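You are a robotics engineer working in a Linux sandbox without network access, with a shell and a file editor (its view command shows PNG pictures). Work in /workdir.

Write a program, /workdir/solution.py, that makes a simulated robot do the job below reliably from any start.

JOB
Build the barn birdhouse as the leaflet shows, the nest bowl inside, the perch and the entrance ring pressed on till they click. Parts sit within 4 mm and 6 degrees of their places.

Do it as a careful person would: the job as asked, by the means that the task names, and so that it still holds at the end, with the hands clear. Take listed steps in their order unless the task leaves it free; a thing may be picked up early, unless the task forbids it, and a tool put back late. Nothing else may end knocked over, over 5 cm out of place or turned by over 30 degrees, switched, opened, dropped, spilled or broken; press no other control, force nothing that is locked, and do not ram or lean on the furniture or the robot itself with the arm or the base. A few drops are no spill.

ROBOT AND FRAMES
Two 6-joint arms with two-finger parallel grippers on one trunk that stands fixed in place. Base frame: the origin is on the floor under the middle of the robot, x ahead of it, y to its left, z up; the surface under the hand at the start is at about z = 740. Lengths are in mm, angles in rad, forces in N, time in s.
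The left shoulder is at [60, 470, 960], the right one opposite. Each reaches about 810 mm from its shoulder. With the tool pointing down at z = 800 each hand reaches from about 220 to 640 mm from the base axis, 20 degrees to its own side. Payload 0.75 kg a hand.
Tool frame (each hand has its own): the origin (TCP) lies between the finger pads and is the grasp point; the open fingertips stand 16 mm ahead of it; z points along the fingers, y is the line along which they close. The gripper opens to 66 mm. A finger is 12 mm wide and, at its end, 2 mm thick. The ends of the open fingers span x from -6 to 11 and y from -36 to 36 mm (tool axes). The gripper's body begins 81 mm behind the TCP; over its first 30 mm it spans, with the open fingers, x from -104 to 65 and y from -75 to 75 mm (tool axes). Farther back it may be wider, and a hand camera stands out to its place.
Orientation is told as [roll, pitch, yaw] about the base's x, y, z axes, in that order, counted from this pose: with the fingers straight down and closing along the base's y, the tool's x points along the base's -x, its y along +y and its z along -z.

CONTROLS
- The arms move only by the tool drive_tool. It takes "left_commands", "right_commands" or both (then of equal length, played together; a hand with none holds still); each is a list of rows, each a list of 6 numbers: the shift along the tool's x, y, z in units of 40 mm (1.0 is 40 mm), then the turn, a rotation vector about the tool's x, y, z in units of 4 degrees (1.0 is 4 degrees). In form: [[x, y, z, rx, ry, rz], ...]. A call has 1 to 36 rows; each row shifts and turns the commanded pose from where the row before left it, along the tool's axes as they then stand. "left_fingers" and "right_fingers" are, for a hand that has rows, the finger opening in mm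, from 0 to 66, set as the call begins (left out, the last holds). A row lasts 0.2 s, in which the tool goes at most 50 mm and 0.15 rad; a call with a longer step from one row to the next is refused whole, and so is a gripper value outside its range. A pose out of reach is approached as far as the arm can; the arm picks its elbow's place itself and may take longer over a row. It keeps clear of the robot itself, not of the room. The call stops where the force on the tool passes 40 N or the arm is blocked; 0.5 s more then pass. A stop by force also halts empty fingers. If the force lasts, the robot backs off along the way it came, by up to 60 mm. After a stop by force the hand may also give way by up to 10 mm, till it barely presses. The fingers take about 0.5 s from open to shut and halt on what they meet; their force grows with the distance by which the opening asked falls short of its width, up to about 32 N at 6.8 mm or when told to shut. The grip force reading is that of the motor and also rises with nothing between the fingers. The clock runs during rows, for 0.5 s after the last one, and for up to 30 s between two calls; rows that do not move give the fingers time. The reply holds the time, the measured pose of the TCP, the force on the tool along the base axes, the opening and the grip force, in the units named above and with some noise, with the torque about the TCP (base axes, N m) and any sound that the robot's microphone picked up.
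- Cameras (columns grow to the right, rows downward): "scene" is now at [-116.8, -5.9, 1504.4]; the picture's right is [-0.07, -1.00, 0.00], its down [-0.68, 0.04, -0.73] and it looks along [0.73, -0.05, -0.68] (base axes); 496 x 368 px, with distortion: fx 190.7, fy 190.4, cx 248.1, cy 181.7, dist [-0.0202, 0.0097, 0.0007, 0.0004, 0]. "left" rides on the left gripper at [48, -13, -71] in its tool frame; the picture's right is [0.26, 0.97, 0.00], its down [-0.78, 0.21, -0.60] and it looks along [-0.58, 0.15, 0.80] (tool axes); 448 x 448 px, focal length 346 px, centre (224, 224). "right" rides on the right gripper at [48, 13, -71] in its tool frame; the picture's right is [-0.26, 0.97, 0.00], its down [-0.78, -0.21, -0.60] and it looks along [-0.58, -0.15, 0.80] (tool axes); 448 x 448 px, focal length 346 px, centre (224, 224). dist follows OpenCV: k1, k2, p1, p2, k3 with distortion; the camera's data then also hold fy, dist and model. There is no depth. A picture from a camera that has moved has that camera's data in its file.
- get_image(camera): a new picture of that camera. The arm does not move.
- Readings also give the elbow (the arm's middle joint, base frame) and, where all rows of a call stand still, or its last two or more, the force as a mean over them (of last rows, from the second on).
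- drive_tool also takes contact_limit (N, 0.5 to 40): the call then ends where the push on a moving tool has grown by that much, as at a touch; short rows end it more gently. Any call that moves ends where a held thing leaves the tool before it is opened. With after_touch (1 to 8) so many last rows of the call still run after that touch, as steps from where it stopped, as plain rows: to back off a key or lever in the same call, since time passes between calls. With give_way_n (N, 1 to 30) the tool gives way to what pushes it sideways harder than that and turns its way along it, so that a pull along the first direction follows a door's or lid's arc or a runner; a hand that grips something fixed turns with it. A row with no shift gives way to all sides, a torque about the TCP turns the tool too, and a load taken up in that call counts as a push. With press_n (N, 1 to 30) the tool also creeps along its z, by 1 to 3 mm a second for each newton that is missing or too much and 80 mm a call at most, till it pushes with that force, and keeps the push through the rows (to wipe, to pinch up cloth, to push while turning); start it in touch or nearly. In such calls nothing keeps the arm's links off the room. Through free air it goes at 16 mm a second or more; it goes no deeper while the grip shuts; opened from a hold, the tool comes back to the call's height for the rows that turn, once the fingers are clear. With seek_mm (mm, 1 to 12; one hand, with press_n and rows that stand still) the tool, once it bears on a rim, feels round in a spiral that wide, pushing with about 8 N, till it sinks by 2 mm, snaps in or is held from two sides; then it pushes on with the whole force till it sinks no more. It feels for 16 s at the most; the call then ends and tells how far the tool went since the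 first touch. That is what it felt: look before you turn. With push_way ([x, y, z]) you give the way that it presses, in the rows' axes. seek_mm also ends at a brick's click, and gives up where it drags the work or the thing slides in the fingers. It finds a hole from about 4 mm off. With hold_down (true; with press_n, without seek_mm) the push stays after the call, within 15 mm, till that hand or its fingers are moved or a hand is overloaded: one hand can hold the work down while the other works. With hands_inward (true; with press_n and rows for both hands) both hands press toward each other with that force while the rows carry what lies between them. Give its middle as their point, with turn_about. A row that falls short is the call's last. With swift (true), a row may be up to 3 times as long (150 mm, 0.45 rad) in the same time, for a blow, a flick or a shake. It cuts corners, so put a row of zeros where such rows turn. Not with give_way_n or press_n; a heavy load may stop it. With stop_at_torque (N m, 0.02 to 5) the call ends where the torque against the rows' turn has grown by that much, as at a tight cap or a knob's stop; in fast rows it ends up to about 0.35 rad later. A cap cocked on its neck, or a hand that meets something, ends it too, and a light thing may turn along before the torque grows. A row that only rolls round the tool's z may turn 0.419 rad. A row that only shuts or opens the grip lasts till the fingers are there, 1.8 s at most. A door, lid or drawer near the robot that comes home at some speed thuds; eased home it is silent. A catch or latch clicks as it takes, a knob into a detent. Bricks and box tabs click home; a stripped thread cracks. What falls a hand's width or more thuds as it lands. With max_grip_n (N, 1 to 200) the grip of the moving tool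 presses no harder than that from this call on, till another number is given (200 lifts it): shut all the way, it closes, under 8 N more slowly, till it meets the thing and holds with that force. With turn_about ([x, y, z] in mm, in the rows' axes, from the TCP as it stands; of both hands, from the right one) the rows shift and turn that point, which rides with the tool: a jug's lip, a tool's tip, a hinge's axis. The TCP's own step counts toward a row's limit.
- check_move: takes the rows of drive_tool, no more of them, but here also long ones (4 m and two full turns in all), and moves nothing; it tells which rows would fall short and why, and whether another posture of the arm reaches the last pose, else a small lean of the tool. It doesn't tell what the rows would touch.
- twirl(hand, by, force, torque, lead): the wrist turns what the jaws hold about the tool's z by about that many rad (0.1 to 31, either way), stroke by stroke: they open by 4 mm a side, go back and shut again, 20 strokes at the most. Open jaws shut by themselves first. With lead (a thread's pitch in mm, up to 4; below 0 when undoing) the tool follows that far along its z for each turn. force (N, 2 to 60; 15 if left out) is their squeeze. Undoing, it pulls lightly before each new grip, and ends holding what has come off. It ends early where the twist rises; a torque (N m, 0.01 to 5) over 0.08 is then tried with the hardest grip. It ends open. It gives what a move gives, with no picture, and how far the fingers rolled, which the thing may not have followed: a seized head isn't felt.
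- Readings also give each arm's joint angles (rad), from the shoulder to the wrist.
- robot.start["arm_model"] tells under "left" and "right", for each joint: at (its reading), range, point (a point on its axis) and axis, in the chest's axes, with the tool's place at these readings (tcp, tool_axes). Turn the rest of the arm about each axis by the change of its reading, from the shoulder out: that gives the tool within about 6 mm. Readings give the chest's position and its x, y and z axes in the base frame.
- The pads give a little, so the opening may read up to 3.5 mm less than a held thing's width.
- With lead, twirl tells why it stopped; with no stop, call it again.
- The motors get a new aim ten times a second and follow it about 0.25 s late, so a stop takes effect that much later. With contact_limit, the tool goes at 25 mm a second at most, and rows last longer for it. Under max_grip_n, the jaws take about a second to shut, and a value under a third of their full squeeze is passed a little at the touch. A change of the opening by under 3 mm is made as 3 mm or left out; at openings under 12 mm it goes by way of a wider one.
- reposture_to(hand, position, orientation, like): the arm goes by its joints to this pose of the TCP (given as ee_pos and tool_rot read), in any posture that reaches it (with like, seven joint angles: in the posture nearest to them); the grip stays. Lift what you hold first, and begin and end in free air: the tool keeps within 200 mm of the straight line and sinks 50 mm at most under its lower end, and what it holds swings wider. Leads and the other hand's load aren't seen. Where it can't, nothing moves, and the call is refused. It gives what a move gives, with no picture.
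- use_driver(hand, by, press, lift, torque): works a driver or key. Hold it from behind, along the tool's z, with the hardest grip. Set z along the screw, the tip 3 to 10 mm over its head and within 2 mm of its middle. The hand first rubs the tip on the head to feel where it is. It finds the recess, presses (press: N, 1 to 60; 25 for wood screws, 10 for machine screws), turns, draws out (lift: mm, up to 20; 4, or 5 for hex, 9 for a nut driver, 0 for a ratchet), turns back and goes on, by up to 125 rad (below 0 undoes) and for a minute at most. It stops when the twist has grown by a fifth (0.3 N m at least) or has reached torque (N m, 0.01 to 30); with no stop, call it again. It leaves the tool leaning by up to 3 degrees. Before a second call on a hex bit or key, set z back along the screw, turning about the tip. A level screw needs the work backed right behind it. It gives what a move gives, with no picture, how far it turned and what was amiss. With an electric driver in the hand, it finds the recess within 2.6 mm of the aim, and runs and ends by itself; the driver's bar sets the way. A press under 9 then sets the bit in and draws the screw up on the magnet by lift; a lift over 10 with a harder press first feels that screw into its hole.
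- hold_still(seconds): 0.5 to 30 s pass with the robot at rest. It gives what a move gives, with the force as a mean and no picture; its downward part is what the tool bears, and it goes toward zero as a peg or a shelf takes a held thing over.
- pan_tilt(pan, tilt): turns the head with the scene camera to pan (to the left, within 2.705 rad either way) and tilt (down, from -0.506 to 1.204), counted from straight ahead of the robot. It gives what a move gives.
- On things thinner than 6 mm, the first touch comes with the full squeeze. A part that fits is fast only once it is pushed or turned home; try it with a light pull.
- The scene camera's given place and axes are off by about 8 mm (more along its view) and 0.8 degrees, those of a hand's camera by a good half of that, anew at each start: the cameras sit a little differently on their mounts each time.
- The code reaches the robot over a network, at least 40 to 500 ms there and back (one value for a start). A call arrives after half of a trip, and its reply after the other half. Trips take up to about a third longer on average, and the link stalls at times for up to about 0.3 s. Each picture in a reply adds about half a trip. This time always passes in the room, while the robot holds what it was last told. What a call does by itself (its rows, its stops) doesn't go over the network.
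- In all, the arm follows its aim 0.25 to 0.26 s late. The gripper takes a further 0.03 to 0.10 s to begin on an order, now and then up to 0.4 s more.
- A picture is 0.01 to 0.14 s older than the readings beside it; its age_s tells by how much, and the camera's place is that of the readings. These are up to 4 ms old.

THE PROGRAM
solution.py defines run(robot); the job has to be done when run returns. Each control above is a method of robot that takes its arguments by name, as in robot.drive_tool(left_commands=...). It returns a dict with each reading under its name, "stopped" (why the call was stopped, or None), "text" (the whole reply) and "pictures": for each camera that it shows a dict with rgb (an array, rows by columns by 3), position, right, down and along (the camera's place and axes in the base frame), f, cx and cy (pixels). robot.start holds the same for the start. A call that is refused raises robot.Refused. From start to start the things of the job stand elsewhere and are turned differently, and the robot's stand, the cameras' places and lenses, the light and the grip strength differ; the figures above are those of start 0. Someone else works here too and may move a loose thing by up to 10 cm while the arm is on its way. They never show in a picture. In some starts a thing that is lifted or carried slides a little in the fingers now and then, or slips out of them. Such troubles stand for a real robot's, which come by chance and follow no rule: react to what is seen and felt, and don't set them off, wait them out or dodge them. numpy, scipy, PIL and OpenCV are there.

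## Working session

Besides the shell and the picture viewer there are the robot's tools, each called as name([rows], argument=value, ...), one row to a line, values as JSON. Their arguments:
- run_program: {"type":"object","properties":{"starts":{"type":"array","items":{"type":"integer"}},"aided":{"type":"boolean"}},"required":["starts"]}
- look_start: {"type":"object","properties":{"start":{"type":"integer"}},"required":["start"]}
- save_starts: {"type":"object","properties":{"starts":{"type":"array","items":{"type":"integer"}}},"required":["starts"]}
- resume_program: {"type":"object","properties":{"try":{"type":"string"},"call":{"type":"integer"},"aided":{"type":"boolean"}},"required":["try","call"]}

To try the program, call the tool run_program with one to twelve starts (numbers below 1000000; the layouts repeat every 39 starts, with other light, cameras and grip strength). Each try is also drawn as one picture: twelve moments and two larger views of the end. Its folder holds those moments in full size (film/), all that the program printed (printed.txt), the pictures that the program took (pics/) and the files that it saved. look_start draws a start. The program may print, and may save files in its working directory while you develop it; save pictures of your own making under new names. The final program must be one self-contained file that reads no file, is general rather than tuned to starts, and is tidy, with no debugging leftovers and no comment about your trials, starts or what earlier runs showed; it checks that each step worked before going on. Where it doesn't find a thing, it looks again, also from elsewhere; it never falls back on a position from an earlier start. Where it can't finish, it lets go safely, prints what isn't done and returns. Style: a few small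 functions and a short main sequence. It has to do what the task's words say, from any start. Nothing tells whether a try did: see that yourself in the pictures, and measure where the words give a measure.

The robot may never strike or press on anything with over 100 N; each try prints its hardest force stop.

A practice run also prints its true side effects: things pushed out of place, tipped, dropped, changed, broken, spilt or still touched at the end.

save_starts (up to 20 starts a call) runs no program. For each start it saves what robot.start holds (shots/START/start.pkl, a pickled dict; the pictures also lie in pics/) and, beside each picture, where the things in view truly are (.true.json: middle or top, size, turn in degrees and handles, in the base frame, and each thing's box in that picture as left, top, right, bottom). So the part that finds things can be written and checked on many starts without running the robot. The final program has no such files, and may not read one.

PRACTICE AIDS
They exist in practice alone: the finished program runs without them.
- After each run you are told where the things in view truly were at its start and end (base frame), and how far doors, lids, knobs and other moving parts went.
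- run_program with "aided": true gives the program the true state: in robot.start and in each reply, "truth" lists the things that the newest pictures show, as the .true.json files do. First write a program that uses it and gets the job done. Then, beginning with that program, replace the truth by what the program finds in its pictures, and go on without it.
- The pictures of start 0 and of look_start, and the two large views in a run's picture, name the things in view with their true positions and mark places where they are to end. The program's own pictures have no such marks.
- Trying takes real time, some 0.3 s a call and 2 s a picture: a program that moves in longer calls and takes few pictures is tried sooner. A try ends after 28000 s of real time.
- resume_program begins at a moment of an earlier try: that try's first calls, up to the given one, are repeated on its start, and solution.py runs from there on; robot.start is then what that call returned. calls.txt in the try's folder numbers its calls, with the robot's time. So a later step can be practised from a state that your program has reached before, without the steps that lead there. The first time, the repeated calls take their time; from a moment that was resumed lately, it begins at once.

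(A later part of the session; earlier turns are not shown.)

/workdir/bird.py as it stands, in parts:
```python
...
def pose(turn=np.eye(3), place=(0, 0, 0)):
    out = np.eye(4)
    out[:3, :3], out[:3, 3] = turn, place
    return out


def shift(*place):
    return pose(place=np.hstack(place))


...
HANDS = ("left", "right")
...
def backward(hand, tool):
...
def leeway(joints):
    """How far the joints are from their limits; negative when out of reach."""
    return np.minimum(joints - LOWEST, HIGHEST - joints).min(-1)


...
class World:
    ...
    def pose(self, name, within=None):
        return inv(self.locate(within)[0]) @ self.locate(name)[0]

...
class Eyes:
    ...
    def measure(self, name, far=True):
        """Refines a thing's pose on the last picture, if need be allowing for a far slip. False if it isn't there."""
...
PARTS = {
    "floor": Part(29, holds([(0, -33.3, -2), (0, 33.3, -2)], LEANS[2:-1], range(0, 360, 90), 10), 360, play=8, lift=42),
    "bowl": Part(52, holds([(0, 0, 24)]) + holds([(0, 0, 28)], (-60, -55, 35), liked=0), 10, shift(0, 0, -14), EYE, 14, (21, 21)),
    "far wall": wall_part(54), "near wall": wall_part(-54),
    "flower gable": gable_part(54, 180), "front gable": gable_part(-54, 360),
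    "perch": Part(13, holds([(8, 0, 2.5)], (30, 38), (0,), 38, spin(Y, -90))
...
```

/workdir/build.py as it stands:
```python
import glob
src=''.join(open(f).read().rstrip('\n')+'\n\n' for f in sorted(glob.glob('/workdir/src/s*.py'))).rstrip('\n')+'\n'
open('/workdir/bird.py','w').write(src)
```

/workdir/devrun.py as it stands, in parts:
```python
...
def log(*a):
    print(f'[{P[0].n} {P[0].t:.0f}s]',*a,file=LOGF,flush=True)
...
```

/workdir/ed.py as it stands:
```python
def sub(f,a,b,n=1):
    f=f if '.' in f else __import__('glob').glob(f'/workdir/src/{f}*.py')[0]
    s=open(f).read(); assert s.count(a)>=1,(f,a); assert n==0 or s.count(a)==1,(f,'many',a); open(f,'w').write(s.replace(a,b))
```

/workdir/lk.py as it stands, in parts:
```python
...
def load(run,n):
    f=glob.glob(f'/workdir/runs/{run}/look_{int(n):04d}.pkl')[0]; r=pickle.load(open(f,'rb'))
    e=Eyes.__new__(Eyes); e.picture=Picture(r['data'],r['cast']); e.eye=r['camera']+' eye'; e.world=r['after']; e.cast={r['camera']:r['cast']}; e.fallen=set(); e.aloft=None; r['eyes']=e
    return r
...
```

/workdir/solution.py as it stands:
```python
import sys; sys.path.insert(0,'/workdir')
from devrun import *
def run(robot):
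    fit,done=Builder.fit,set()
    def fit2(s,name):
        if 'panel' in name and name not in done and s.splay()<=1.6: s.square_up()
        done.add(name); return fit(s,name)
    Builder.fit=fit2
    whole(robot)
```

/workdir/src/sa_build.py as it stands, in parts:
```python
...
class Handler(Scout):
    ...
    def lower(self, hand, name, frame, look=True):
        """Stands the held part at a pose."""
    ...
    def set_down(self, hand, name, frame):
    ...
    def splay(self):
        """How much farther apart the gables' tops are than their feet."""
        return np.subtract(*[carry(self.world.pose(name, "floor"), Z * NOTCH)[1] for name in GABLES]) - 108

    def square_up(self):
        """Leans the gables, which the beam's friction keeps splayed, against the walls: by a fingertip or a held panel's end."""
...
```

```bash
cd /workdir && cat src/s6_arm.py; cat devrun.py; ls runs/063_start462 | grep ck
```

```text
# ---------------------------------------------------------------- moving an arm

PARK = {"left": np.array([-.25, -.45, 1.95, 0, 1.45, 0]), "right": np.array([.25, -.45, 1.95, 0, 1.45, 0])}
DRAG = np.array([2.5, 16.8, 6.6, 2.3, 3.6, 2.6]) / 1000
LADEN = np.array([0, -.03, -.005, 0, 0, 0])
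ROW_UNITS = np.repeat([40, np.radians(4)], 3)
OPEN = 66
GRIPPING, WEIGHTS = shift(PAD) @ spin(X, 180), np.array([1, 1, .3, 18, 18, 18])


def read_pose(reply, hand):
    turn = Rotation.from_euler("xyz", reply[hand + "_tool_rot"]).as_matrix()
    return pose(turn @ DOWN, reply[hand + "_ee_pos"])


def rows_between(first, second, mm):
    """Joint rows from the first posture (left out) to the second, about mm apart."""
    count = 1 + int(np.abs((second - first) * LEVERS.clip(300)).max() / mm)
    return np.linspace(first, second, count + 1)[1:]


def route(room, start, goal, opening, load=None, margin=22):
    """Postures joined by straight joint moves that keep clear of everything, the wider the better."""
    ends = np.minimum(room.clearance([start, goal], opening, load) - 2, margin)

    def toll(first, second):
        rows, total = rows_between(first, second, 18), 0
        need = [end + .1 * norm((rows - joints) * LEVERS, axis=1) for end, joints in zip(ends, (start, goal))]
        need = np.minimum(np.minimum(*need), margin)
        for k in range(min(3, len(rows)))[::-1]:
            clear = room.clearance(rows[k::3], opening, load)
            if (clear < need[k::3]).any():
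                return np.inf
            total += (np.maximum(22 - clear, 0) ** 2).sum() * .2
        return total

    def raised(joints):
        tool = forward(room.hand, joints)
        ways = [Z * 60, Z * 140, Z * 50 - tool[:3, 2] * 50, Z * 110 - tool[:3, 2] * 90, -tool[:3, 2] * 70]
        ways += [Z * 25 + way * 35 for way in (X, -X, Y, -Y)] * bool(room.clearance(joints, opening, load) < 12)
        return [*backward(room.hand, [shift(way) @ tool for way in ways]), joints - [0, .15, 0, 0, 0, 0],
                joints - [0, .4, -.15, 0, 0, 0]]

    rng = np.random.default_rng(0)
    vias = raised(start) + raised(goal) + [PARK[room.hand]]
    vias += [start + (goal - start) * rng.uniform(0, 1, 6) + rng.normal([0, -.3, .1, 0, 0, 0], .25) for _ in range(30)]
    vias = [via for via in vias if leeway(via) > 0 and room.clearance(via, opening, load)[0] > 8]
    nodes = np.array([start, goal] + vias)
    length = norm((nodes[:, None] - nodes) * LEVERS, axis=2) + 40
    queue, done = [(0, 0, [0], True)], set()
    while queue:
        bound, cost, way, checked = heapq.heappop(queue)
        if way[-1] in done or bound == np.inf:
            continue
        if not checked:
            extra = toll(*nodes[way[-2:]])
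            heapq.heappush(queue, (bound + extra, cost + extra, way, True))
        elif way[-1] == 1:
            return nodes[way]
        else:
            done.add(way[-1])
            for node, total in enumerate(cost + length[way[-1]]):
                heapq.heappush(queue, (total + length[node, 1] - 40, total, way + [node], False))
    if margin > 8:
        return route(room, start, goal, opening, load, margin - 8)
    raise Trouble(f"the {room.hand} arm finds no free way")


def level_route(world, room, goal, opening, load):
    """Postures that carry the heavy floor on low and level, round things rather than over them; else any route."""
    hand, held, things = room.hand, world.pose("floor", room.hand), world.obstacles(["floor"], ground=False)

    def toll(rows):
        tools, clear = forward(hand, rows), room.clearance(rows, opening, load)
        shadow = (load @ tools[:, :3, :3].transpose(0, 2, 1) + tools[:, None, :3, 3]) * [1, 1, 0] + Z * (BOARD + 9)
        beside = distances(shadow, things).min(1)
        return 1 + np.maximum(22 - beside, 0) ** 2 / 60 + np.maximum(22 - clear, 0) ** 3 / 40

    spots = np.array([shift(x, y, 0) for x in range(-80, 241, 20) for y in range(-240, 241, 20)])
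    frames = spots[:, None] @ forward(hand, goal) @ held @ np.array([spin(Z, yaw) for yaw in range(0, 360, 12)])
    joints = backward(hand, frames.reshape(-1, 4, 4) @ inv(held))
    joints = joints[(leeway(joints) > .02) & (joints[:, 1] < max(1.06, goal[1], world.joints(hand)[1]) + .02)]
    joints = np.vstack([world.joints(hand), goal, joints])
    frames, tolls = forward(hand, joints) @ held, np.concatenate([toll(rows) for rows in np.array_split(joints, 60)])
    tree = KDTree(np.c_[frames[:, :2, 3], frames[:, :2, 0] * 90, joints * 25])
    steps = tree.sparse_distance_matrix(tree, 38, output_type="coo_matrix")
    steps.data = (steps.data + 1) * tolls[steps.col]
    onward, way = dijkstra(steps.tocsr(), indices=1, return_predecessors=True)[1], [0]
    while onward[way[-1]] >= 0:
        way.append(onward[way[-1]])
    log('level route', way[-1], tolls[way].round(), to_twist(frames[1] @ inv(frames[0]))[5])
    if way[-1] != 1 or tolls[way].max() > max(70, *tolls[:2]):
        return route(room, joints[0], goal, opening, load)
    return np.vstack([joints[0], (joints[way[:-1]] + joints[way[1:]]) / 2, goal])


class Arm:
    """Drives one arm in true joint angles, making up for the friction in its soft joints."""

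    def __init__(self, robot, world, hand):
        self.robot, self.world, self.hand = robot, world, hand
        self.sag, self.drag, self.sense = np.array([0, -.004, -.001, 0, 0, 0]), DRAG, np.zeros(6)
        self.command, self.load, self.heard = read_pose(robot.start, hand), None, ""
        self.note(robot.start)
        self.aim = self.joints()

    def joints(self):
        return self.world.joints(self.hand)

    def tool(self):
        return forward(self.hand, self.joints())

    def note(self, reply):
        for hand in HANDS:
            self.world.read[hand] = backward(hand, read_pose(reply, hand))
            self.world.opening[hand] = reply[hand + "_gripper_width"]
        self.reply = reply

    def send(self, commands, fingers=None):
        """Plays rows of commanded joint angles."""
        zero = self.joints() - self.world.read[self.hand]
        poses, rows = [self.command], []
        for target in forward(self.hand, np.atleast_2d(commands) - zero):
            mm, degrees = gap(poses[-1], target)
            for left in range(1 + int(max(mm / 46, degrees / 8.2)), 0, -1):
                rows.append(np.rint(to_twist(inv(poses[-1]) @ target) / left / ROW_UNITS * 400) / 400)
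                poses.append(poses[-1] @ to_pose(rows[-1] * ROW_UNITS))
        grip = {} if fingers is None else {self.hand + "_fingers": float(fingers)}
        for first in range(0, len(rows), 36):
            chunk = np.array(rows[first:first + 36]).tolist()
            self.note(self.robot.drive_tool(**{self.hand + "_commands": chunk}, **grip))
            self.heard += str(self.reply.get("heard", ""))
            self.command = poses[first + len(chunk)]
            if self.reply["stopped"]:
                self.command, self.aim = read_pose(self.reply, self.hand), self.joints()
                self.sense = np.zeros(6)
                self.check_load()
                raise Trouble(f"the {self.hand} arm was stopped")
            if "out of reach" in self.reply["text"]:
                self.command, self.aim = read_pose(self.reply, self.hand), self.joints()
                raise Trouble(f"the {self.hand} arm fell short")

    def lead(self, joints):
        """The command that takes the joints on to these angles, across their dead bands."""
        moving = np.abs(joints - self.aim) * LEVERS > .2
        self.sense, self.aim = np.where(moving, [np.sign(joints - self.aim), joints], [self.sense, self.aim])
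        return joints + self.sag + self.sense * self.drag

    def learn(self, goal):
        """Corrects sag and drag by where the joints came to rest after a free move."""
        short = np.clip(goal - self.joints(), -.02, .02)
        self.sag = self.sag + short * [.35, .6, .4, .35, .35, .3]
        self.drag = np.clip(self.drag + np.clip(short * self.sense, -.004, .004) * .1, DRAG * .4, DRAG * 1.7)

    def follow(self, rows, fingers=None, free=True):
        """Plays rows of joint angles. A move in touch goes on from the last aim, a free one from where the arm is."""
        if free:
            self.aim, self.sense = self.joints(), np.zeros(6)
        commands = [self.lead(joints) for joints in rows]
        self.send(commands + commands[-1:], fingers)
        if free:
            self.learn(rows[-1])

    def supple(self, tools, tip, weights, bend, resting=True):
        """Joint rows for tool poses with the sticky shoulder at rest or easing in; the others bend to keep the tip's way."""
        rows = backward(self.hand, tools)
        easing = (self.aim[1] - rows[0, 1]) * np.maximum(1 - np.arange(len(rows)) / 7, 0)
        slope = weights[:, None] * (adjoint(inv(tools[-1] @ tip)) @ screws(self.hand, rows[-1]))
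        others = np.linalg.pinv(slope * [1, 0, 1, 1, 1, 1])
        give = bend / max(np.abs(others @ slope[:, 1]).max(), 1)
        rows[:, 1] += np.clip(self.joints()[1] - rows[:, 1] if resting else easing, -give, give)
        for _ in range(3):
            rows -= [others @ (to_twist(miss) * weights) for miss in inv(tools @ tip) @ forward(self.hand, rows) @ tip]
        return rows

    def settle(self, tool, within, tip=GRIPPING, weights=WEIGHTS):
        """Runs up to a pose along the tip's axis, again and again till the tip (in the tool's frame) is in place."""
        def miss(joints):
            return to_twist(inv(tool @ tip) @ forward(self.hand, joints) @ tip)
        tools = np.array([tool @ tip @ shift(0, 0, back) @ inv(tip) for back in (4, 4, 2, 0)])
        for turn, limit in enumerate(within * np.linspace(1, 1.8, 7)):
            rows = self.supple(tools, tip, weights, .04)
            resting = norm(miss(rows[-1]) * weights) < limit * .6 and abs(rows[-1, 1] - self.joints()[1]) < .0003
            self.follow(rows if resting else backward(self.hand, tools[-1:]))
            log('      settle', int(resting), miss(self.joints()) * [1, 1, 1, 57, 57, 57], round(1000 * (self.joints() - backward(self.hand, tool))[1], 1))
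            left = miss(self.joints())
            if norm(left * weights) < limit * (resting or within > .7) or turn and norm(left[:3]) > 7:
                return

    def line(self, tool, mm):
        distance, degrees = gap(self.tool(), tool)
        count = 1 + int(max(distance, degrees * 3) / mm)
        rows = backward(self.hand, [between(self.tool(), tool, (k + 1) / count) for k in range(count)])
        if leeway(rows).min() < -.07 or np.abs(np.diff(np.r_[[self.joints()], rows], axis=0)).max() > .6:
            raise Trouble(f"the {self.hand} arm can't go straight there")
        return rows

    def glide(self, tool, mm=10, fingers=None, free=True):
        self.follow(self.line(tool, mm), fingers, free)

    def haul(self, way):
        """Draws what the hand grips along a way, leading the soft arm by as much as it takes."""
        start, lead = self.tool(), np.zeros(3)
        for _ in range(9):
            miss = start[:3, 3] + way - self.tool()[:3, 3]
            log('      haul', miss, lead, self.reply[self.hand + '_ft_force'])
            if miss @ unit(way) < 4:
                return
            leads = np.linspace(lead, lead + unit(miss) * min(norm(miss), 16), 6)[1:]
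            self.follow(backward(self.hand, [shift(lead) @ start for lead in leads]), free=False)
            lead = leads[-1]

    def check_load(self):
        if self.load and self.world.opening[self.hand] < 3:
            raise Lost(self.load)

    def carried(self):
        return carry(self.world.pose(self.load, self.hand), HULLS[self.load]) if self.load else None

    def travel(self, goal, fingers=None):
        """Goes round everything to a posture, slowly where it passes close and after a stop by force."""
        if leeway(goal) < -.06:
            raise Trouble(f"the {self.hand} arm does not reach that far")
        bulk = max(self.world.opening[self.hand], fingers or 0), self.carried()
        for pace in np.array([1, .5, .3]) * {None: 19, "floor": 10}.get(self.load, 14):
            room = Room(self.world, self.hand, [self.load])
            way = level_route(self.world, room, goal, *bulk) if self.load == "floor" else route(room, self.joints(), goal, *bulk)
            rows = np.vstack([rows_between(a, b, pace * np.clip(min(a[2], b[2]), .4, 1)) for a, b in zip(way, way[1:])])
            rows = rows[(room.clearance(rows, *bulk) < 22) | (np.arange(len(rows))[::-1] % 2 == 0)]
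            braking = [rows[-2] * (1 - share) + rows[-1] * share for share in (.65, .9, 1)] if len(rows) > 1 else rows
            with contextlib.suppress(Trouble):
                return self.follow(np.vstack([rows[:-1], braking]), fingers)
            self.check_load()
        raise Trouble(f"the {self.hand} arm is held up")

    def park(self):
        if norm((self.joints() - PARK[self.hand]) * LEVERS) > 40:
            self.travel(PARK[self.hand])

    def grip(self, opening):
        """Sets the fingers, again if that is stopped. Gives the width that they reach."""
        self.heard = ""
        for _ in range(3):
            self.aim, self.sense = self.joints(), np.zeros(6)
            with contextlib.suppress(Trouble):
                self.send([self.aim + self.sag] * 4, opening)
                break
        return self.world.opening[self.hand]

    def let_go(self, opening, rise=0):
        self.sag, self.load = self.unladen if self.load else self.sag, None
        self.grip(opening)
        self.glide(shift(Z * rise) @ self.tool() @ shift(0, 0, -BACK_OFF), 7)


HULLS = {name: shape.hull() for name, shape in SHAPES.items() if name != "board"}
"""dev wrapper: logging, overlays, checkpoints"""
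import sys,os,pickle,time,copy,traceback
sys.path.insert(0,'/workdir')
import bird, cv2; cv2.setNumThreads(1)
from bird import *
del run
np.set_printoptions(precision=2,suppress=True,linewidth=190)
class Proxy:
    def __init__(s,robot,n=0): s._r=robot; s.n=n; s.start=robot.start; s.Refused=robot.Refused; s.t=0; s.last=None
    def __getattr__(s,k):
        f=getattr(s._r,k)
        def call(**kw):
            s.n+=1; r=f(**kw); s.t=r.get('time',s.t); s.last=r
            if r.get('stopped') or r.get('heard') or 'out of reach' in r.get('text',''): log('  !!',k,r.get('stopped'),r.get('heard'),r['text'][:260].replace('\n',' | '))
            if k!='get_image':
                h='left' if 'left_commands' in kw or kw.get('hand')=='left' else 'right'
                print(s.n,f'{s.t:.1f}',k,h,len(kw.get(h+'_commands',[])),np.round(r[h+'_ee_pos'],1),'F',np.round(r[h+'_ft_force'],0),'w',r[h+'_gripper_width'],'q',np.round(backward(h,read_pose(r,h)),3).tolist(),file=CALLF,flush=True)
            return r
        return call
P=[None]; SH=[0]
def log(*a):
    print(f'[{P[0].n} {P[0].t:.0f}s]',*a,file=LOGF,flush=True)
bird.log=log
def snap(world):
    w=copy.copy(world); w.state=world.state.copy(); w.cover=world.cover.astype(np.float64).copy()
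    for k in ('parent','base','read','opening'): setattr(w,k,dict(getattr(world,k)))
    w.blocked=list(getattr(world,"blocked",[]))
    return w
_take=Eyes.take
def take(s,camera):
    _take(s,camera); SH[0]=P[0].n
    s.rec=dict(n=P[0].n,data=P[0].last['pictures'][camera],camera=camera,cast=s.cast[camera].copy(),before=snap(s.world),fits=[],truth=P[0].last.get('truth'),mount=s.mount)
    dump(s)
def dump(s):
    s.rec['after']=snap(s.world); pickle.dump(s.rec,open(f'look_{s.rec["n"]:04d}.pkl','wb'))
Eyes.take=take
_measure=Eyes.measure
def measure(s,name,*a,**k):
    s.last=None; p0=s.world.pose(name,s.eye) if name in s.world.parent else None
    ok=_measure(s,name,*a,**k); f=s.last
    if f is not None:
        g=gap(p0,f.frame)
        log(f'    {s.eye[0]} {name}: {"ok" if ok else "NO"} q{f.quality:.2f} f{f.fill:.2f} n{f.count} s{f.surprise:.1f} d{g[0]:.1f}/{g[1]:.1f}'+(f' x{-s.scale}' if s.scale else ''))
        s.rec['fits'].append((name,f.frame,ok,f.quality)); dump(s)
    return ok
Eyes.measure=measure
_spot=Eyes.spot
def spot(s,name,*a,**k):
    t=time.time(); ok=_spot(s,name,*a,**k)
    if ok:
        F=s.world.pose(name); log(f'    {s.eye[0]} spot {name}: {F[:3,3].round(0)} yaw {np.degrees(np.arctan2(F[1,0],F[0,0])):.0f} ({time.time()-t:.1f}s)')
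        s.rec['fits'].append((name,s.world.pose(name,s.eye),ok,0)); dump(s)
    return ok
Eyes.spot=spot
def checkpoint(b,tag=''):
    r=b.robot; b.robot=b.eyes.robot=None
    for a in b.arms.values(): a.robot=None
    pickle.dump(b,open(f'ck_{r.n:04d}.pkl','wb')); attach(b,r); log('== checkpoint',tag)
def attach(b,r):
    b.robot=b.eyes.robot=r
    for a in b.arms.values(): a.robot=r
def begin(robot,n=0):
    global LOGF,CALLF
    CALLF=open('moves.txt','w'); LOGF=open('log.txt','w'); P[0]=Proxy(robot,n); return P[0]
def resume(robot,folder,n):
    r=begin(robot,n); b=pickle.load(open(f'/workdir/runs/{folder}/ck_{n:04d}.pkl','rb')); attach(b,r)
    for a in b.arms.values():
        if not hasattr(a,'sag'): a.sag=a.lags.mean(0); a.drag=DRAG; a.unladen=a.sag
    if not hasattr(b,"dropped"): b.dropped=set()
    if not hasattr(b,"strayed"): b.strayed=set()
    if hasattr(b,"move") and not hasattr(b.move,"stands"): b.move.stands=[]
    if not hasattr(b.world,"blocked"): b.world.blocked=[]
    if not hasattr(b.world,"home"): b.world.home=b.home
    if not hasattr(b,'places'): b.places={'floor':EYE,**{n:b.world.base[n] for n in b.world.known() if b.world.parent[n]=='floor'}}
    return b

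def whole(robot,folder=None,n=0,upto=None,before=None):
    if folder: b=resume(robot,folder,n)
    else: b=Builder(begin(robot))
    try:
        if before: before(b)
        if not folder: b.survey(); checkpoint(b,'survey')
        for name in PARTS:
            if name in b.places and (name not in PINCHES or name in b.snapped): continue
            b.mount(name); checkpoint(b,name)
            if name==upto: print('UPTO',name); return
        b.return_board()
        print('ALL DONE',b.review())
    except Exception as e: log(traceback.format_exc()); print('FAILED',repr(e))
    try: b.retire()
    except Exception as e: log(traceback.format_exc()); print('RETIRE FAILED',repr(e))

def dropping(robot,sets):
    """dev: lets parts fall somewhere on their first carry, once each"""
    rng=np.random.default_rng(int(abs(robot.start['pictures']['left']['rgb'].astype(int).sum()))); todo=set(sets[rng.integers(len(sets))])
    follow=Arm.follow
    def follow2(s,rows,fingers=None,free=True):
        if s.load in todo and free and len(rows)>8:
            name=s.load; todo.discard(name); k=int(rng.uniform(.15,.95)**2*len(rows))+1
            follow(s,rows[:k]); s.grip(PARTS[name].width+5); s.grip(0)
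            log('DROPPED',name,k,len(rows),s.tool()[:3,3]); raise Lost(name)
        return follow(s,rows,fingers,free)
    Arm.follow=follow2; print('drops',todo)

def revived(folder,n,name,lost=True):
    """dev: 'before' hook that brings a checkpointed builder to the moment n at which name was dropped"""
    import glob
    def before(b):
        b.move=mounting(b.world,name,b.site()); b.source=b.world.pose(name,'board')
        f=[f for f in sorted(glob.glob(f'/workdir/runs/{folder}/look_*.pkl')) if int(f[-8:-4])<=n][-1]
        b.world.__dict__.update(pickle.load(open(f,'rb'))['after'].__dict__); b.robot.n=n
        for h,a in b.arms.items():
            s=b.robot.start
            a.note(b.robot.reposture_to(hand=h,position=list(s[h+'_ee_pos']),orientation=list(s[h+'_tool_rot']))); a.command=read_pose(s,h); a.aim=a.joints()
            if b.world.parent.get(name)==h: a.load,a.unladen=name,a.sag
        if lost:
            with contextlib.suppress(Trouble): b.refind(name)
    return before
ck_0035.pkl
ck_0080.pkl
ck_0121.pkl
ck_0155.pkl
ck_0191.pkl
ck_0224.pkl
ck_0300.pkl
ck_0351.pkl
ck_0390.pkl
ck_0420.pkl
```

```bash
cd /workdir && cat src/s4_kinematics.py; grep -n "def touching" -A32 src/s8_plan.py; sed -n 905,960p runs/063_start462/log.txt | cut -c1-150
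```

```text
# ---------------------------------------------------------------- the arms' kinematics

HANDS = ("left", "right")
OTHER = dict(zip(HANDS, HANDS[::-1]))
SHOULDER = {"left": np.array([60, 470, 959.9]), "right": np.array([60, -470, 959.9])}
UPPER, FORE, HAND = 305.94, 300, 199.7
DOWN = np.diag([-1., 1, -1])
PAD = np.array([3.8, 0, 10])
# Joints: heading, upper arm from the vertical, elbow bend, forearm roll, wrist bend, tool roll.
LOWEST = np.array([-2, -1.2, .47, -2.95, .25, -2.95])
HIGHEST = np.array([2, 1.37, 2.5, 2.95, 2.1, 2.95])
LEVERS = np.array([500, 500, 350, 150, 200, 60])
# Spheres (x, y, z, radius) round the gripper's rail, its camera housings and the wrist.
BODY = np.array([(x, y, -88, 22) for x in (-12, 10) for y in (-62, -37, -12, 12, 37, 62)] + [
    (x, y, z, 22) for x, z in ((-103, -112), (-78, -121), (-48, -121)) for y in (-14, 14)] + [
    (52, -14, -78, 19), (52, 14, -78, 19), (30, 0, -90, 20), (-6, 0, -118, 36), (0, 0, -160, 37), (0, 0, -200, 38)], float)


def swivel(axis, angles):
    cross = np.cross(np.eye(3), axis)
    angles = np.asarray(angles)[..., None, None]
    return np.eye(3) + np.sin(angles) * cross + (1 - np.cos(angles)) * (cross @ cross)


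def chain(hand, joints):
    """Orientations of the six links, and the places of elbow and wrist."""
    links = list(itertools.accumulate(
        [swivel(axis, joints[..., k]) for k, axis in enumerate((Z, Y, Y, Z, Y, Z))], np.matmul))
    elbow = SHOULDER[hand] + links[1][..., 2] * UPPER
    return links, elbow, elbow + links[2][..., 2] * FORE


def forward(hand, joints):
    links, _, wrist = chain(hand, joints)
    tool = np.zeros(joints.shape[:-1] + (4, 4)) + EYE
    tool[..., :3, :3], tool[..., :3, 3] = links[5], wrist + links[5][..., 2] * HAND
    return tool


def backward(hand, tool):
    tool = np.asarray(tool)
    x, y, z = np.moveaxis(tool[..., :3, 3] - tool[..., :3, 2] * HAND - SHOULDER[hand], -1, 0)
    bend = np.arccos(np.clip((x * x + y * y + z * z - UPPER ** 2 - FORE ** 2) / (2 * UPPER * FORE), -1, 1))
    heading = np.arctan2(y, x)
    lift = np.arctan2(np.hypot(x, y), z) - np.arctan2(FORE * np.sin(bend), UPPER + FORE * np.cos(bend))
    rest = swivel(Y, -lift - bend) @ swivel(Z, -heading) @ tool[..., :3, :3]
    return np.stack([heading, lift, bend, np.arctan2(rest[..., 1, 2], rest[..., 0, 2]),
                     np.arccos(np.clip(rest[..., 2, 2], -1, 1)),
                     np.arctan2(rest[..., 2, 1], -rest[..., 2, 0])], -1)


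def screws(hand, joints):
    """Motion of the tool (at the base frame's origin) for a small turn of each joint."""
    links, elbow, wrist = chain(hand, joints)
    axes = np.array([link[:, k] for link, k in zip(links, (2, 1, 1, 2, 1, 2))])
    return np.c_[np.cross([SHOULDER[hand]] * 2 + [elbow] + [wrist] * 3, axes), axes].T


def leeway(joints):
    """How far the joints are from their limits; negative when out of reach."""
    return np.minimum(joints - LOWEST, HIGHEST - joints).min(-1)


def spheres(hand, joints, opening):
    """Centres and radii of spheres that cover an arm, for rows of joint angles."""
    cuts = np.array([finger_section(opening, side, z) for z in (16, 8, 0, -10, -22, -36, -52, -70) for side in (-1, 1)])
    fingers = np.vstack([*cuts, *(cuts[6:, ::2] + cuts[6:, 1::2]) / 2])
    links, elbow, wrist = chain(hand, joints)
    local = np.vstack([fingers, BODY[:, :3]]) + [0, 0, HAND]
    arm = [wrist + (elbow - wrist) * share for share in (.17, .35, .55, .77, 1)]
    centres = np.concatenate([wrist[:, None] + local @ links[5].transpose(0, 2, 1), np.stack(arm, 1)], 1)
    return centres, np.r_[np.where(fingers[:, 2] > 12, -2.5, 0), BODY[:, 3], 36, 38, 38, 38, 45]
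308:def touching(world, hand, name, point, inward, frame=EYE, way=0):
309-    """The tool's pose with the tips of its shut fingers on a point of a part, free to go along a way; in the given frame."""
310-    turns = VIEWS[VIEWS[:, :3, 2] @ inward > .65]
311-    tips = np.vstack([finger_section(0, side, 16) for side in (-1, 1)])
312-    foremost = tips[(inward @ turns[:, :3, :3] @ tips.T).argmax(1)]
313-    tools = shift(point) @ turns @ np.array([shift(-tip) for tip in foremost])
314-    steps = [inward * 0, inward * -14, inward * -40, inward * -14 + way]
315-    joints = backward(hand, frame @ np.stack([shift(step) @ tools for step in steps], 1))
316-    clear = Room(world, hand).clearance(joints[:, 1::2].reshape(-1, 6), 0, nimble=3).reshape(-1, 2).min(1)
317-    value = np.minimum(np.minimum(leeway(joints).min(1) * 80, clear - 14), 12)
318-    if value.max() < 0:
319-        raise Trouble(f"there is no room to touch the {name}")
320-    log('touching', value.max())
321-    return tools[(value + tools[:, :3, 2] @ inward * 8 - np.abs(joints[:, 0, [3, 5]]).sum(1)).argmax()]
322-
323-
324-def vantages(world, hand, point, distance, wish, unlike=(), ignore=()):
325-    """Postures with a free view of a point, best first: along the wished direction, and unlike earlier ones."""
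326-    reaches = [shift(point) @ VIEWS @ shift(0, 0, -distance * scale) for scale in (1, 1.3)]
327-    cameras = np.vstack(reaches) @ spin(X, -11)
328-    joints = backward(hand, cameras @ inv(world.pose(hand + " eye", hand)))
329-    cost = norm(unit(point - cameras[:, :3, 3]) - unit(wish), axis=1) * norm(wish) * 1500
330-    cost += norm((joints - world.joints(hand)) * LEVERS, axis=1) * .4 + np.repeat([0, 250], len(VIEWS))
331-    if len(unlike):
332-        cost -= norm((joints[:, None] - unlike) * [1.5, 1.5, 1.5, 1, 1.5, .6], axis=2).min(1) * 500
333-    room, sight = Room(world, hand), Room(world, hand, ignore)
334-    for k in sorted(np.flatnonzero(leeway(joints) > .06), key=cost.__getitem__):
335-        ray = point + np.outer(np.linspace(25, distance * .8, 20), unit(cameras[k, :3, 3] - point))
336-        if sight.free(ray).min() > 4 and room.clearance(joints[k], OPEN)[0] > 28:
337-            yield joints[k]
    ~~~~~~~~^^^^^^
  File "solution.py", line 6, in fit2
    if 'panel' in name and name not in done and s.splay()<=1.6: s.square_up()
                                                                ~~~~~~~~~~~^^
  File "/workdir/bird.py", line 2027, in square_up
    arm.travel(backward(hand, tool(hand, -40)), 0)
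    ~~~~~~~~~~^^^^^^^^^^^^^^^^^^^^^^^^^^^^^^^^^^^^
  File "/workdir/bird.py", line 998, in travel
    raise Trouble(f"the {self.hand} arm does not reach that far")
bird.Trouble: the right arm does not reach that far

[572 1155s]     r first panel: ok q0.56 f0.72 n118 s2.2 d3.5/3.3
[574 1158s]       settle 1 [ 1.92  1.29 -0.76  0.56 -0.03  0.3 ] 0.3
[575 1160s]       settle 1 [ 1.7  -0.02 -0.66  0.14 -0.03  0.1 ] -0.1
[576 1163s] set down [-2.18  1.95  9.72  0.52  0.89 -0.03]
[579 1168s] handle (np.float64(6.265024634595276), 95, 'right')
[583 1176s]       settle 0 [10.37 -8.06 11.29 -1.43 -0.83  0.09] -26.9
[584 1177s]       settle 0 [10.88 -8.22 10.91 -1.54 -0.83  0.09] -27.6
[585 1177s]   !! drive_tool stopped in row 2 (right hand): the force on the tool passed its limit at 51 N (the readings are from after the stop); the 
[590 1189s]     r floor: ok q0.64 f0.64 n187 s5.7 d0.7/0.1
[590 1189s]     r floor: ok q0.63 f0.63 n336 s4.7 d0.6/0.1
[590 1189s]     r bowl: NO q0.00 f0.00 n0 s0.0 d0.0/0.0
[590 1189s]     r far wall: NO q0.00 f0.00 n0 s0.0 d0.0/0.0
[590 1189s]     r near wall: ok q0.49 f0.43 n270 s3.9 d0.5/0.2
[590 1189s]     r flower gable: ok q0.38 f0.38 n198 s5.9 d0.7/0.2
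[590 1189s]     r front gable: ok q0.50 f0.76 n286 s3.2 d0.4/0.2
[590 1189s]     r perch: ok q0.39 f0.80 n28 s1.9 d0.3/0.1
[590 1189s]     r ring: ok q0.75 f0.61 n130 s4.7 d0.7/0.1
[590 1189s]     r beam: ok q0.69 f0.74 n148 s2.4 d0.4/0.1
[590 1189s] board [416.4   23.81 745.11   0.27   0.33  -4.8 ]
[590 1189s] handle (np.float64(13.333333333333334), 133, 'right')
[592 1195s]     r vane: NO q0.00 f0.00 n7 s0.0 d0.0/0.0
[594 1199s]       settle 1 [-2.32 -3.21  0.46 -0.5   0.5   0.93] 0.4
[595 1201s]       settle 1 [-1.08 -1.62  0.13 -0.4   0.36  0.04] 0.1
[596 1202s]       settle 1 [-1.19 -0.74  0.03 -0.17  0.25  0.32] -0.2
[597 1204s]       haul [50.77  4.15  0.  ] [0. 0. 0.] [-2.6, -0.7, 1.0]
[598 1206s]       haul [49.94  3.5   0.79] [15.95  1.3   0.  ] [-27.6, -14.7, 19.5]
[599 1207s]       haul [32.91  1.87  0.83] [31.91  2.42  0.25] [-27.6, -13.2, 16.7]
[600 1209s]       haul [12.68 -0.14  1.46] [47.88  3.33  0.66] [-14.7, -6.2, 7.5]
[601 1211s]       haul [ 2.51 -0.8   1.55] [60.56  3.19  2.12] [-21.4, -10.6, 9.1]
[601 1211s] board moved [47.8   4.75 -0.  ] 5.675682874033244
[605 1221s]     r floor: ok q0.60 f0.53 n349 s0.9 d5.4/1.4
[605 1221s]     r floor: ok q0.61 f0.54 n201 s0.3 d0.1/0.0
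[605 1221s]     r bowl: NO q0.00 f0.00 n0 s0.0 d0.0/0.0
[605 1221s]     r far wall: NO q0.23 f0.12 n33 s0.1 d0.0/0.0
[605 1221s]     r near wall: ok q0.61 f0.61 n270 s1.0 d0.2/0.1
[605 1221s]     r flower gable: ok q0.53 f0.53 n245 s1.5 d0.2/0.1
[605 1221s]     r front gable: ok q0.62 f0.68 n282 s1.1 d0.1/0.1
[605 1221s]     r perch: ok q0.46 f0.62 n45 s1.0 d0.2/0.1
[605 1221s]     r ring: ok q0.63 f0.49 n128 s1.7 d0.3/0.1
[605 1221s]     r beam: ok q0.80 f0.80 n346 s1.8 d0.2/0.1
[605 1221s] board [449.87  29.97 744.81   0.22   0.33  -0.58]
```

```bash
cd /workdir && cat > t70.py <<'E'
import sys,glob,pickle,re
from devrun import *
import bird
bird.log=lambda *a:None
for d in sorted(glob.glob('runs/06[0-3]_start*')):
    L=open(d+'/log.txt').read()
    for name in ('first panel','second panel'):
        m=re.findall(r'\[(\d+) \d+s\] in hand '+name,L)
        if not m: continue
        w=pickle.load(open(f'{d}/look_{int(m[0]):04d}.pkl','rb'))['after']
        hand=w.parent[name]
        if hand not in HANDS: continue
        inward=-Y if hand=='left' else Y
        best=None
        for turn in PARTS[name].alike:
            j=backward(hand,w.pose('floor')@PARTS[name].place@turn@w.pose(hand,name))
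            if best is None or leeway(j)>best[0]: best=(leeway(j),turn)
        touch=shift(-inward*134-Z*15)@PARTS[name].place@shift(0,0,-13)@best[1]@w.pose(hand,name)
        J=backward(hand,[w.pose('floor')@shift(inward*k)@touch for k in (-40,-25,-15,2)])
        if leeway(J).min()<0.02: print(d[5:],name,hand,round(best[0],2),leeway(J),J[0])
E
python t70.py
```

```text
062_start459 first panel right 0.39 [-0.12 -0.19 -0.16 -0.09] [ 0.6   0.42  2.49  3.07  0.94 -1.18]
063_start462 first panel right 0.39 [-0.1  -0.17 -0.17 -0.11] [ 0.63  0.41  2.51  3.05  0.95 -1.18]
```

```bash
cd /workdir && python - <<'E'
from ed import sub
sub('sa','''        if "panel" in name and self.splay() > 1.6:
            self.square_up()
''','''        if "panel" in name and self.splay() > 1.6:
            with contextlib.suppress(Trouble):
                self.square_up()
''')
sub('sa','''                    self.set_down(hand, arm.load, self.world.pose("board") @ self.source)
            with regardless:''','''                    self.lower(hand, arm.load, self.world.pose("board") @ self.source)
            with regardless:''')
sub('sa','''        seen = {"floor", "bowl", "far wall"}
''','''        seen = {"floor", "bowl", "far wall", *self.snapped}
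''')
sub('sa','''                seen |= {name for name in self.places if name != "bowl" and self.eyes.measure(name, far=name not in seen)}
''','''                seen |= {name for name in self.places
                         if name != "bowl" and self.eyes.measure(name, far=hand == "right" and name not in seen)}
''')
sub('sb','''"Not in place: "''','''"Not seen in place: "''')
E
diff src_c17/sa_build.py src/sa_build.py; diff src_c17/s8_plan.py src/s8_plan.py; diff src_c17/s2_shapes.py src/s2_shapes.py; cat final.py
```

```text
90c90,92
<         self.arms[hand].let_go(self.move.part.opening - 4 * (name == "floor"))
---
>         """Opens the fingers and backs off; from a gable, rising clear of the walls."""
>         rise = 22 * (name in GABLES) * (1 - abs(self.world.pose(hand)[2, 2]))
>         self.arms[hand].let_go(self.move.part.opening - 4 * (name == "floor"), rise)
241c243,244
<                 touch = shift(-inward * 134 - Z * 15) @ PARTS[arm.load].place @ self.move.turn @ world.pose(hand, arm.load)
---
>                 below_beam = shift(-inward * 134 - Z * 15) @ PARTS[arm.load].place @ shift(0, 0, -13)
>                 touch = below_beam @ self.move.turn @ world.pose(hand, arm.load)
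503c506,509
<                     raise Trouble(f"the {name} is in the way")
---
>                     way = sliding(self.world, name) if name in TOPPLED else None
>                     if way is None:
>                         raise Trouble(f"the {name} is in the way")
>                     self.rake(name, way)
567c573,574
<             self.square_up()
---
>             with contextlib.suppress(Trouble):
>                 self.square_up()
686,687c693,694
<         """Looks the house over from both sides. Gives the parts that are not in place."""
<         seen = {"floor", "bowl"}
---
>         """Looks the house over from both sides. Gives the parts, but for those it hides, that are not seen in place."""
>         seen = {"floor", "bowl", "far wall", *self.snapped}
694c701,702
<                 seen |= {name for name in self.places if name != "bowl" and self.eyes.measure(name, far=name not in seen)}
---
>                 seen |= {name for name in self.places
>                          if name != "bowl" and self.eyes.measure(name, far=hand == "right" and name not in seen)}
696c704
<         return [name for name in PARTS if name not in self.places or self.misplaced(name)]
---
>         return [name for name in PARTS if name not in seen or self.misplaced(name)]
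705c713
<                     self.set_down(hand, arm.load, self.world.pose("board") @ self.source)
---
>                     self.lower(hand, arm.load, self.world.pose("board") @ self.source)
232a233,234
>     if name == "beam" and source[2, 2] > .9:
>         picking = np.minimum(picking, np.where(part.spare, 2, np.inf))
"""bird.py -> final_solution.py without the dev logging"""
import ast,re,build
src=open('/workdir/bird.py').read()
src=re.sub(r'\n    def report\(self, tag\):\n.*\n','',src)
src=re.sub(r'return log\(.*\n','return\n',src)
src=re.sub(r'\n *(log\(|self\.report\(|self\.last, self\.scale =).*','',src)
src=src.replace('fitting = self.f = Fitting','fitting = Fitting')
src=re.sub(r'(\S)\n\n+(# -{20,})',r'\1\n\n\n\2',src)
src=re.sub(r'(\S)\n\n+(def run\()',r'\1\n\n\n\2',src)
ast.parse(src); assert not re.search(r'(?<![.\w])log\((?!red|blue)',src)
open('/workdir/final_solution.py','w').write(src); print(len(src.splitlines()),'lines; longest',max(map(len,src.splitlines())))
```

```bash
cd /workdir && python build.py && python final.py && cp final_solution.py solution.py && python -c "import solution" && python -m pyflakes solution.py 2>/dev/null; cp -r src src_c18; df -h /workdir | tail -1
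```

```text
2478 lines; longest 135
/dev/vda        252G   70G   12G  87% /
```

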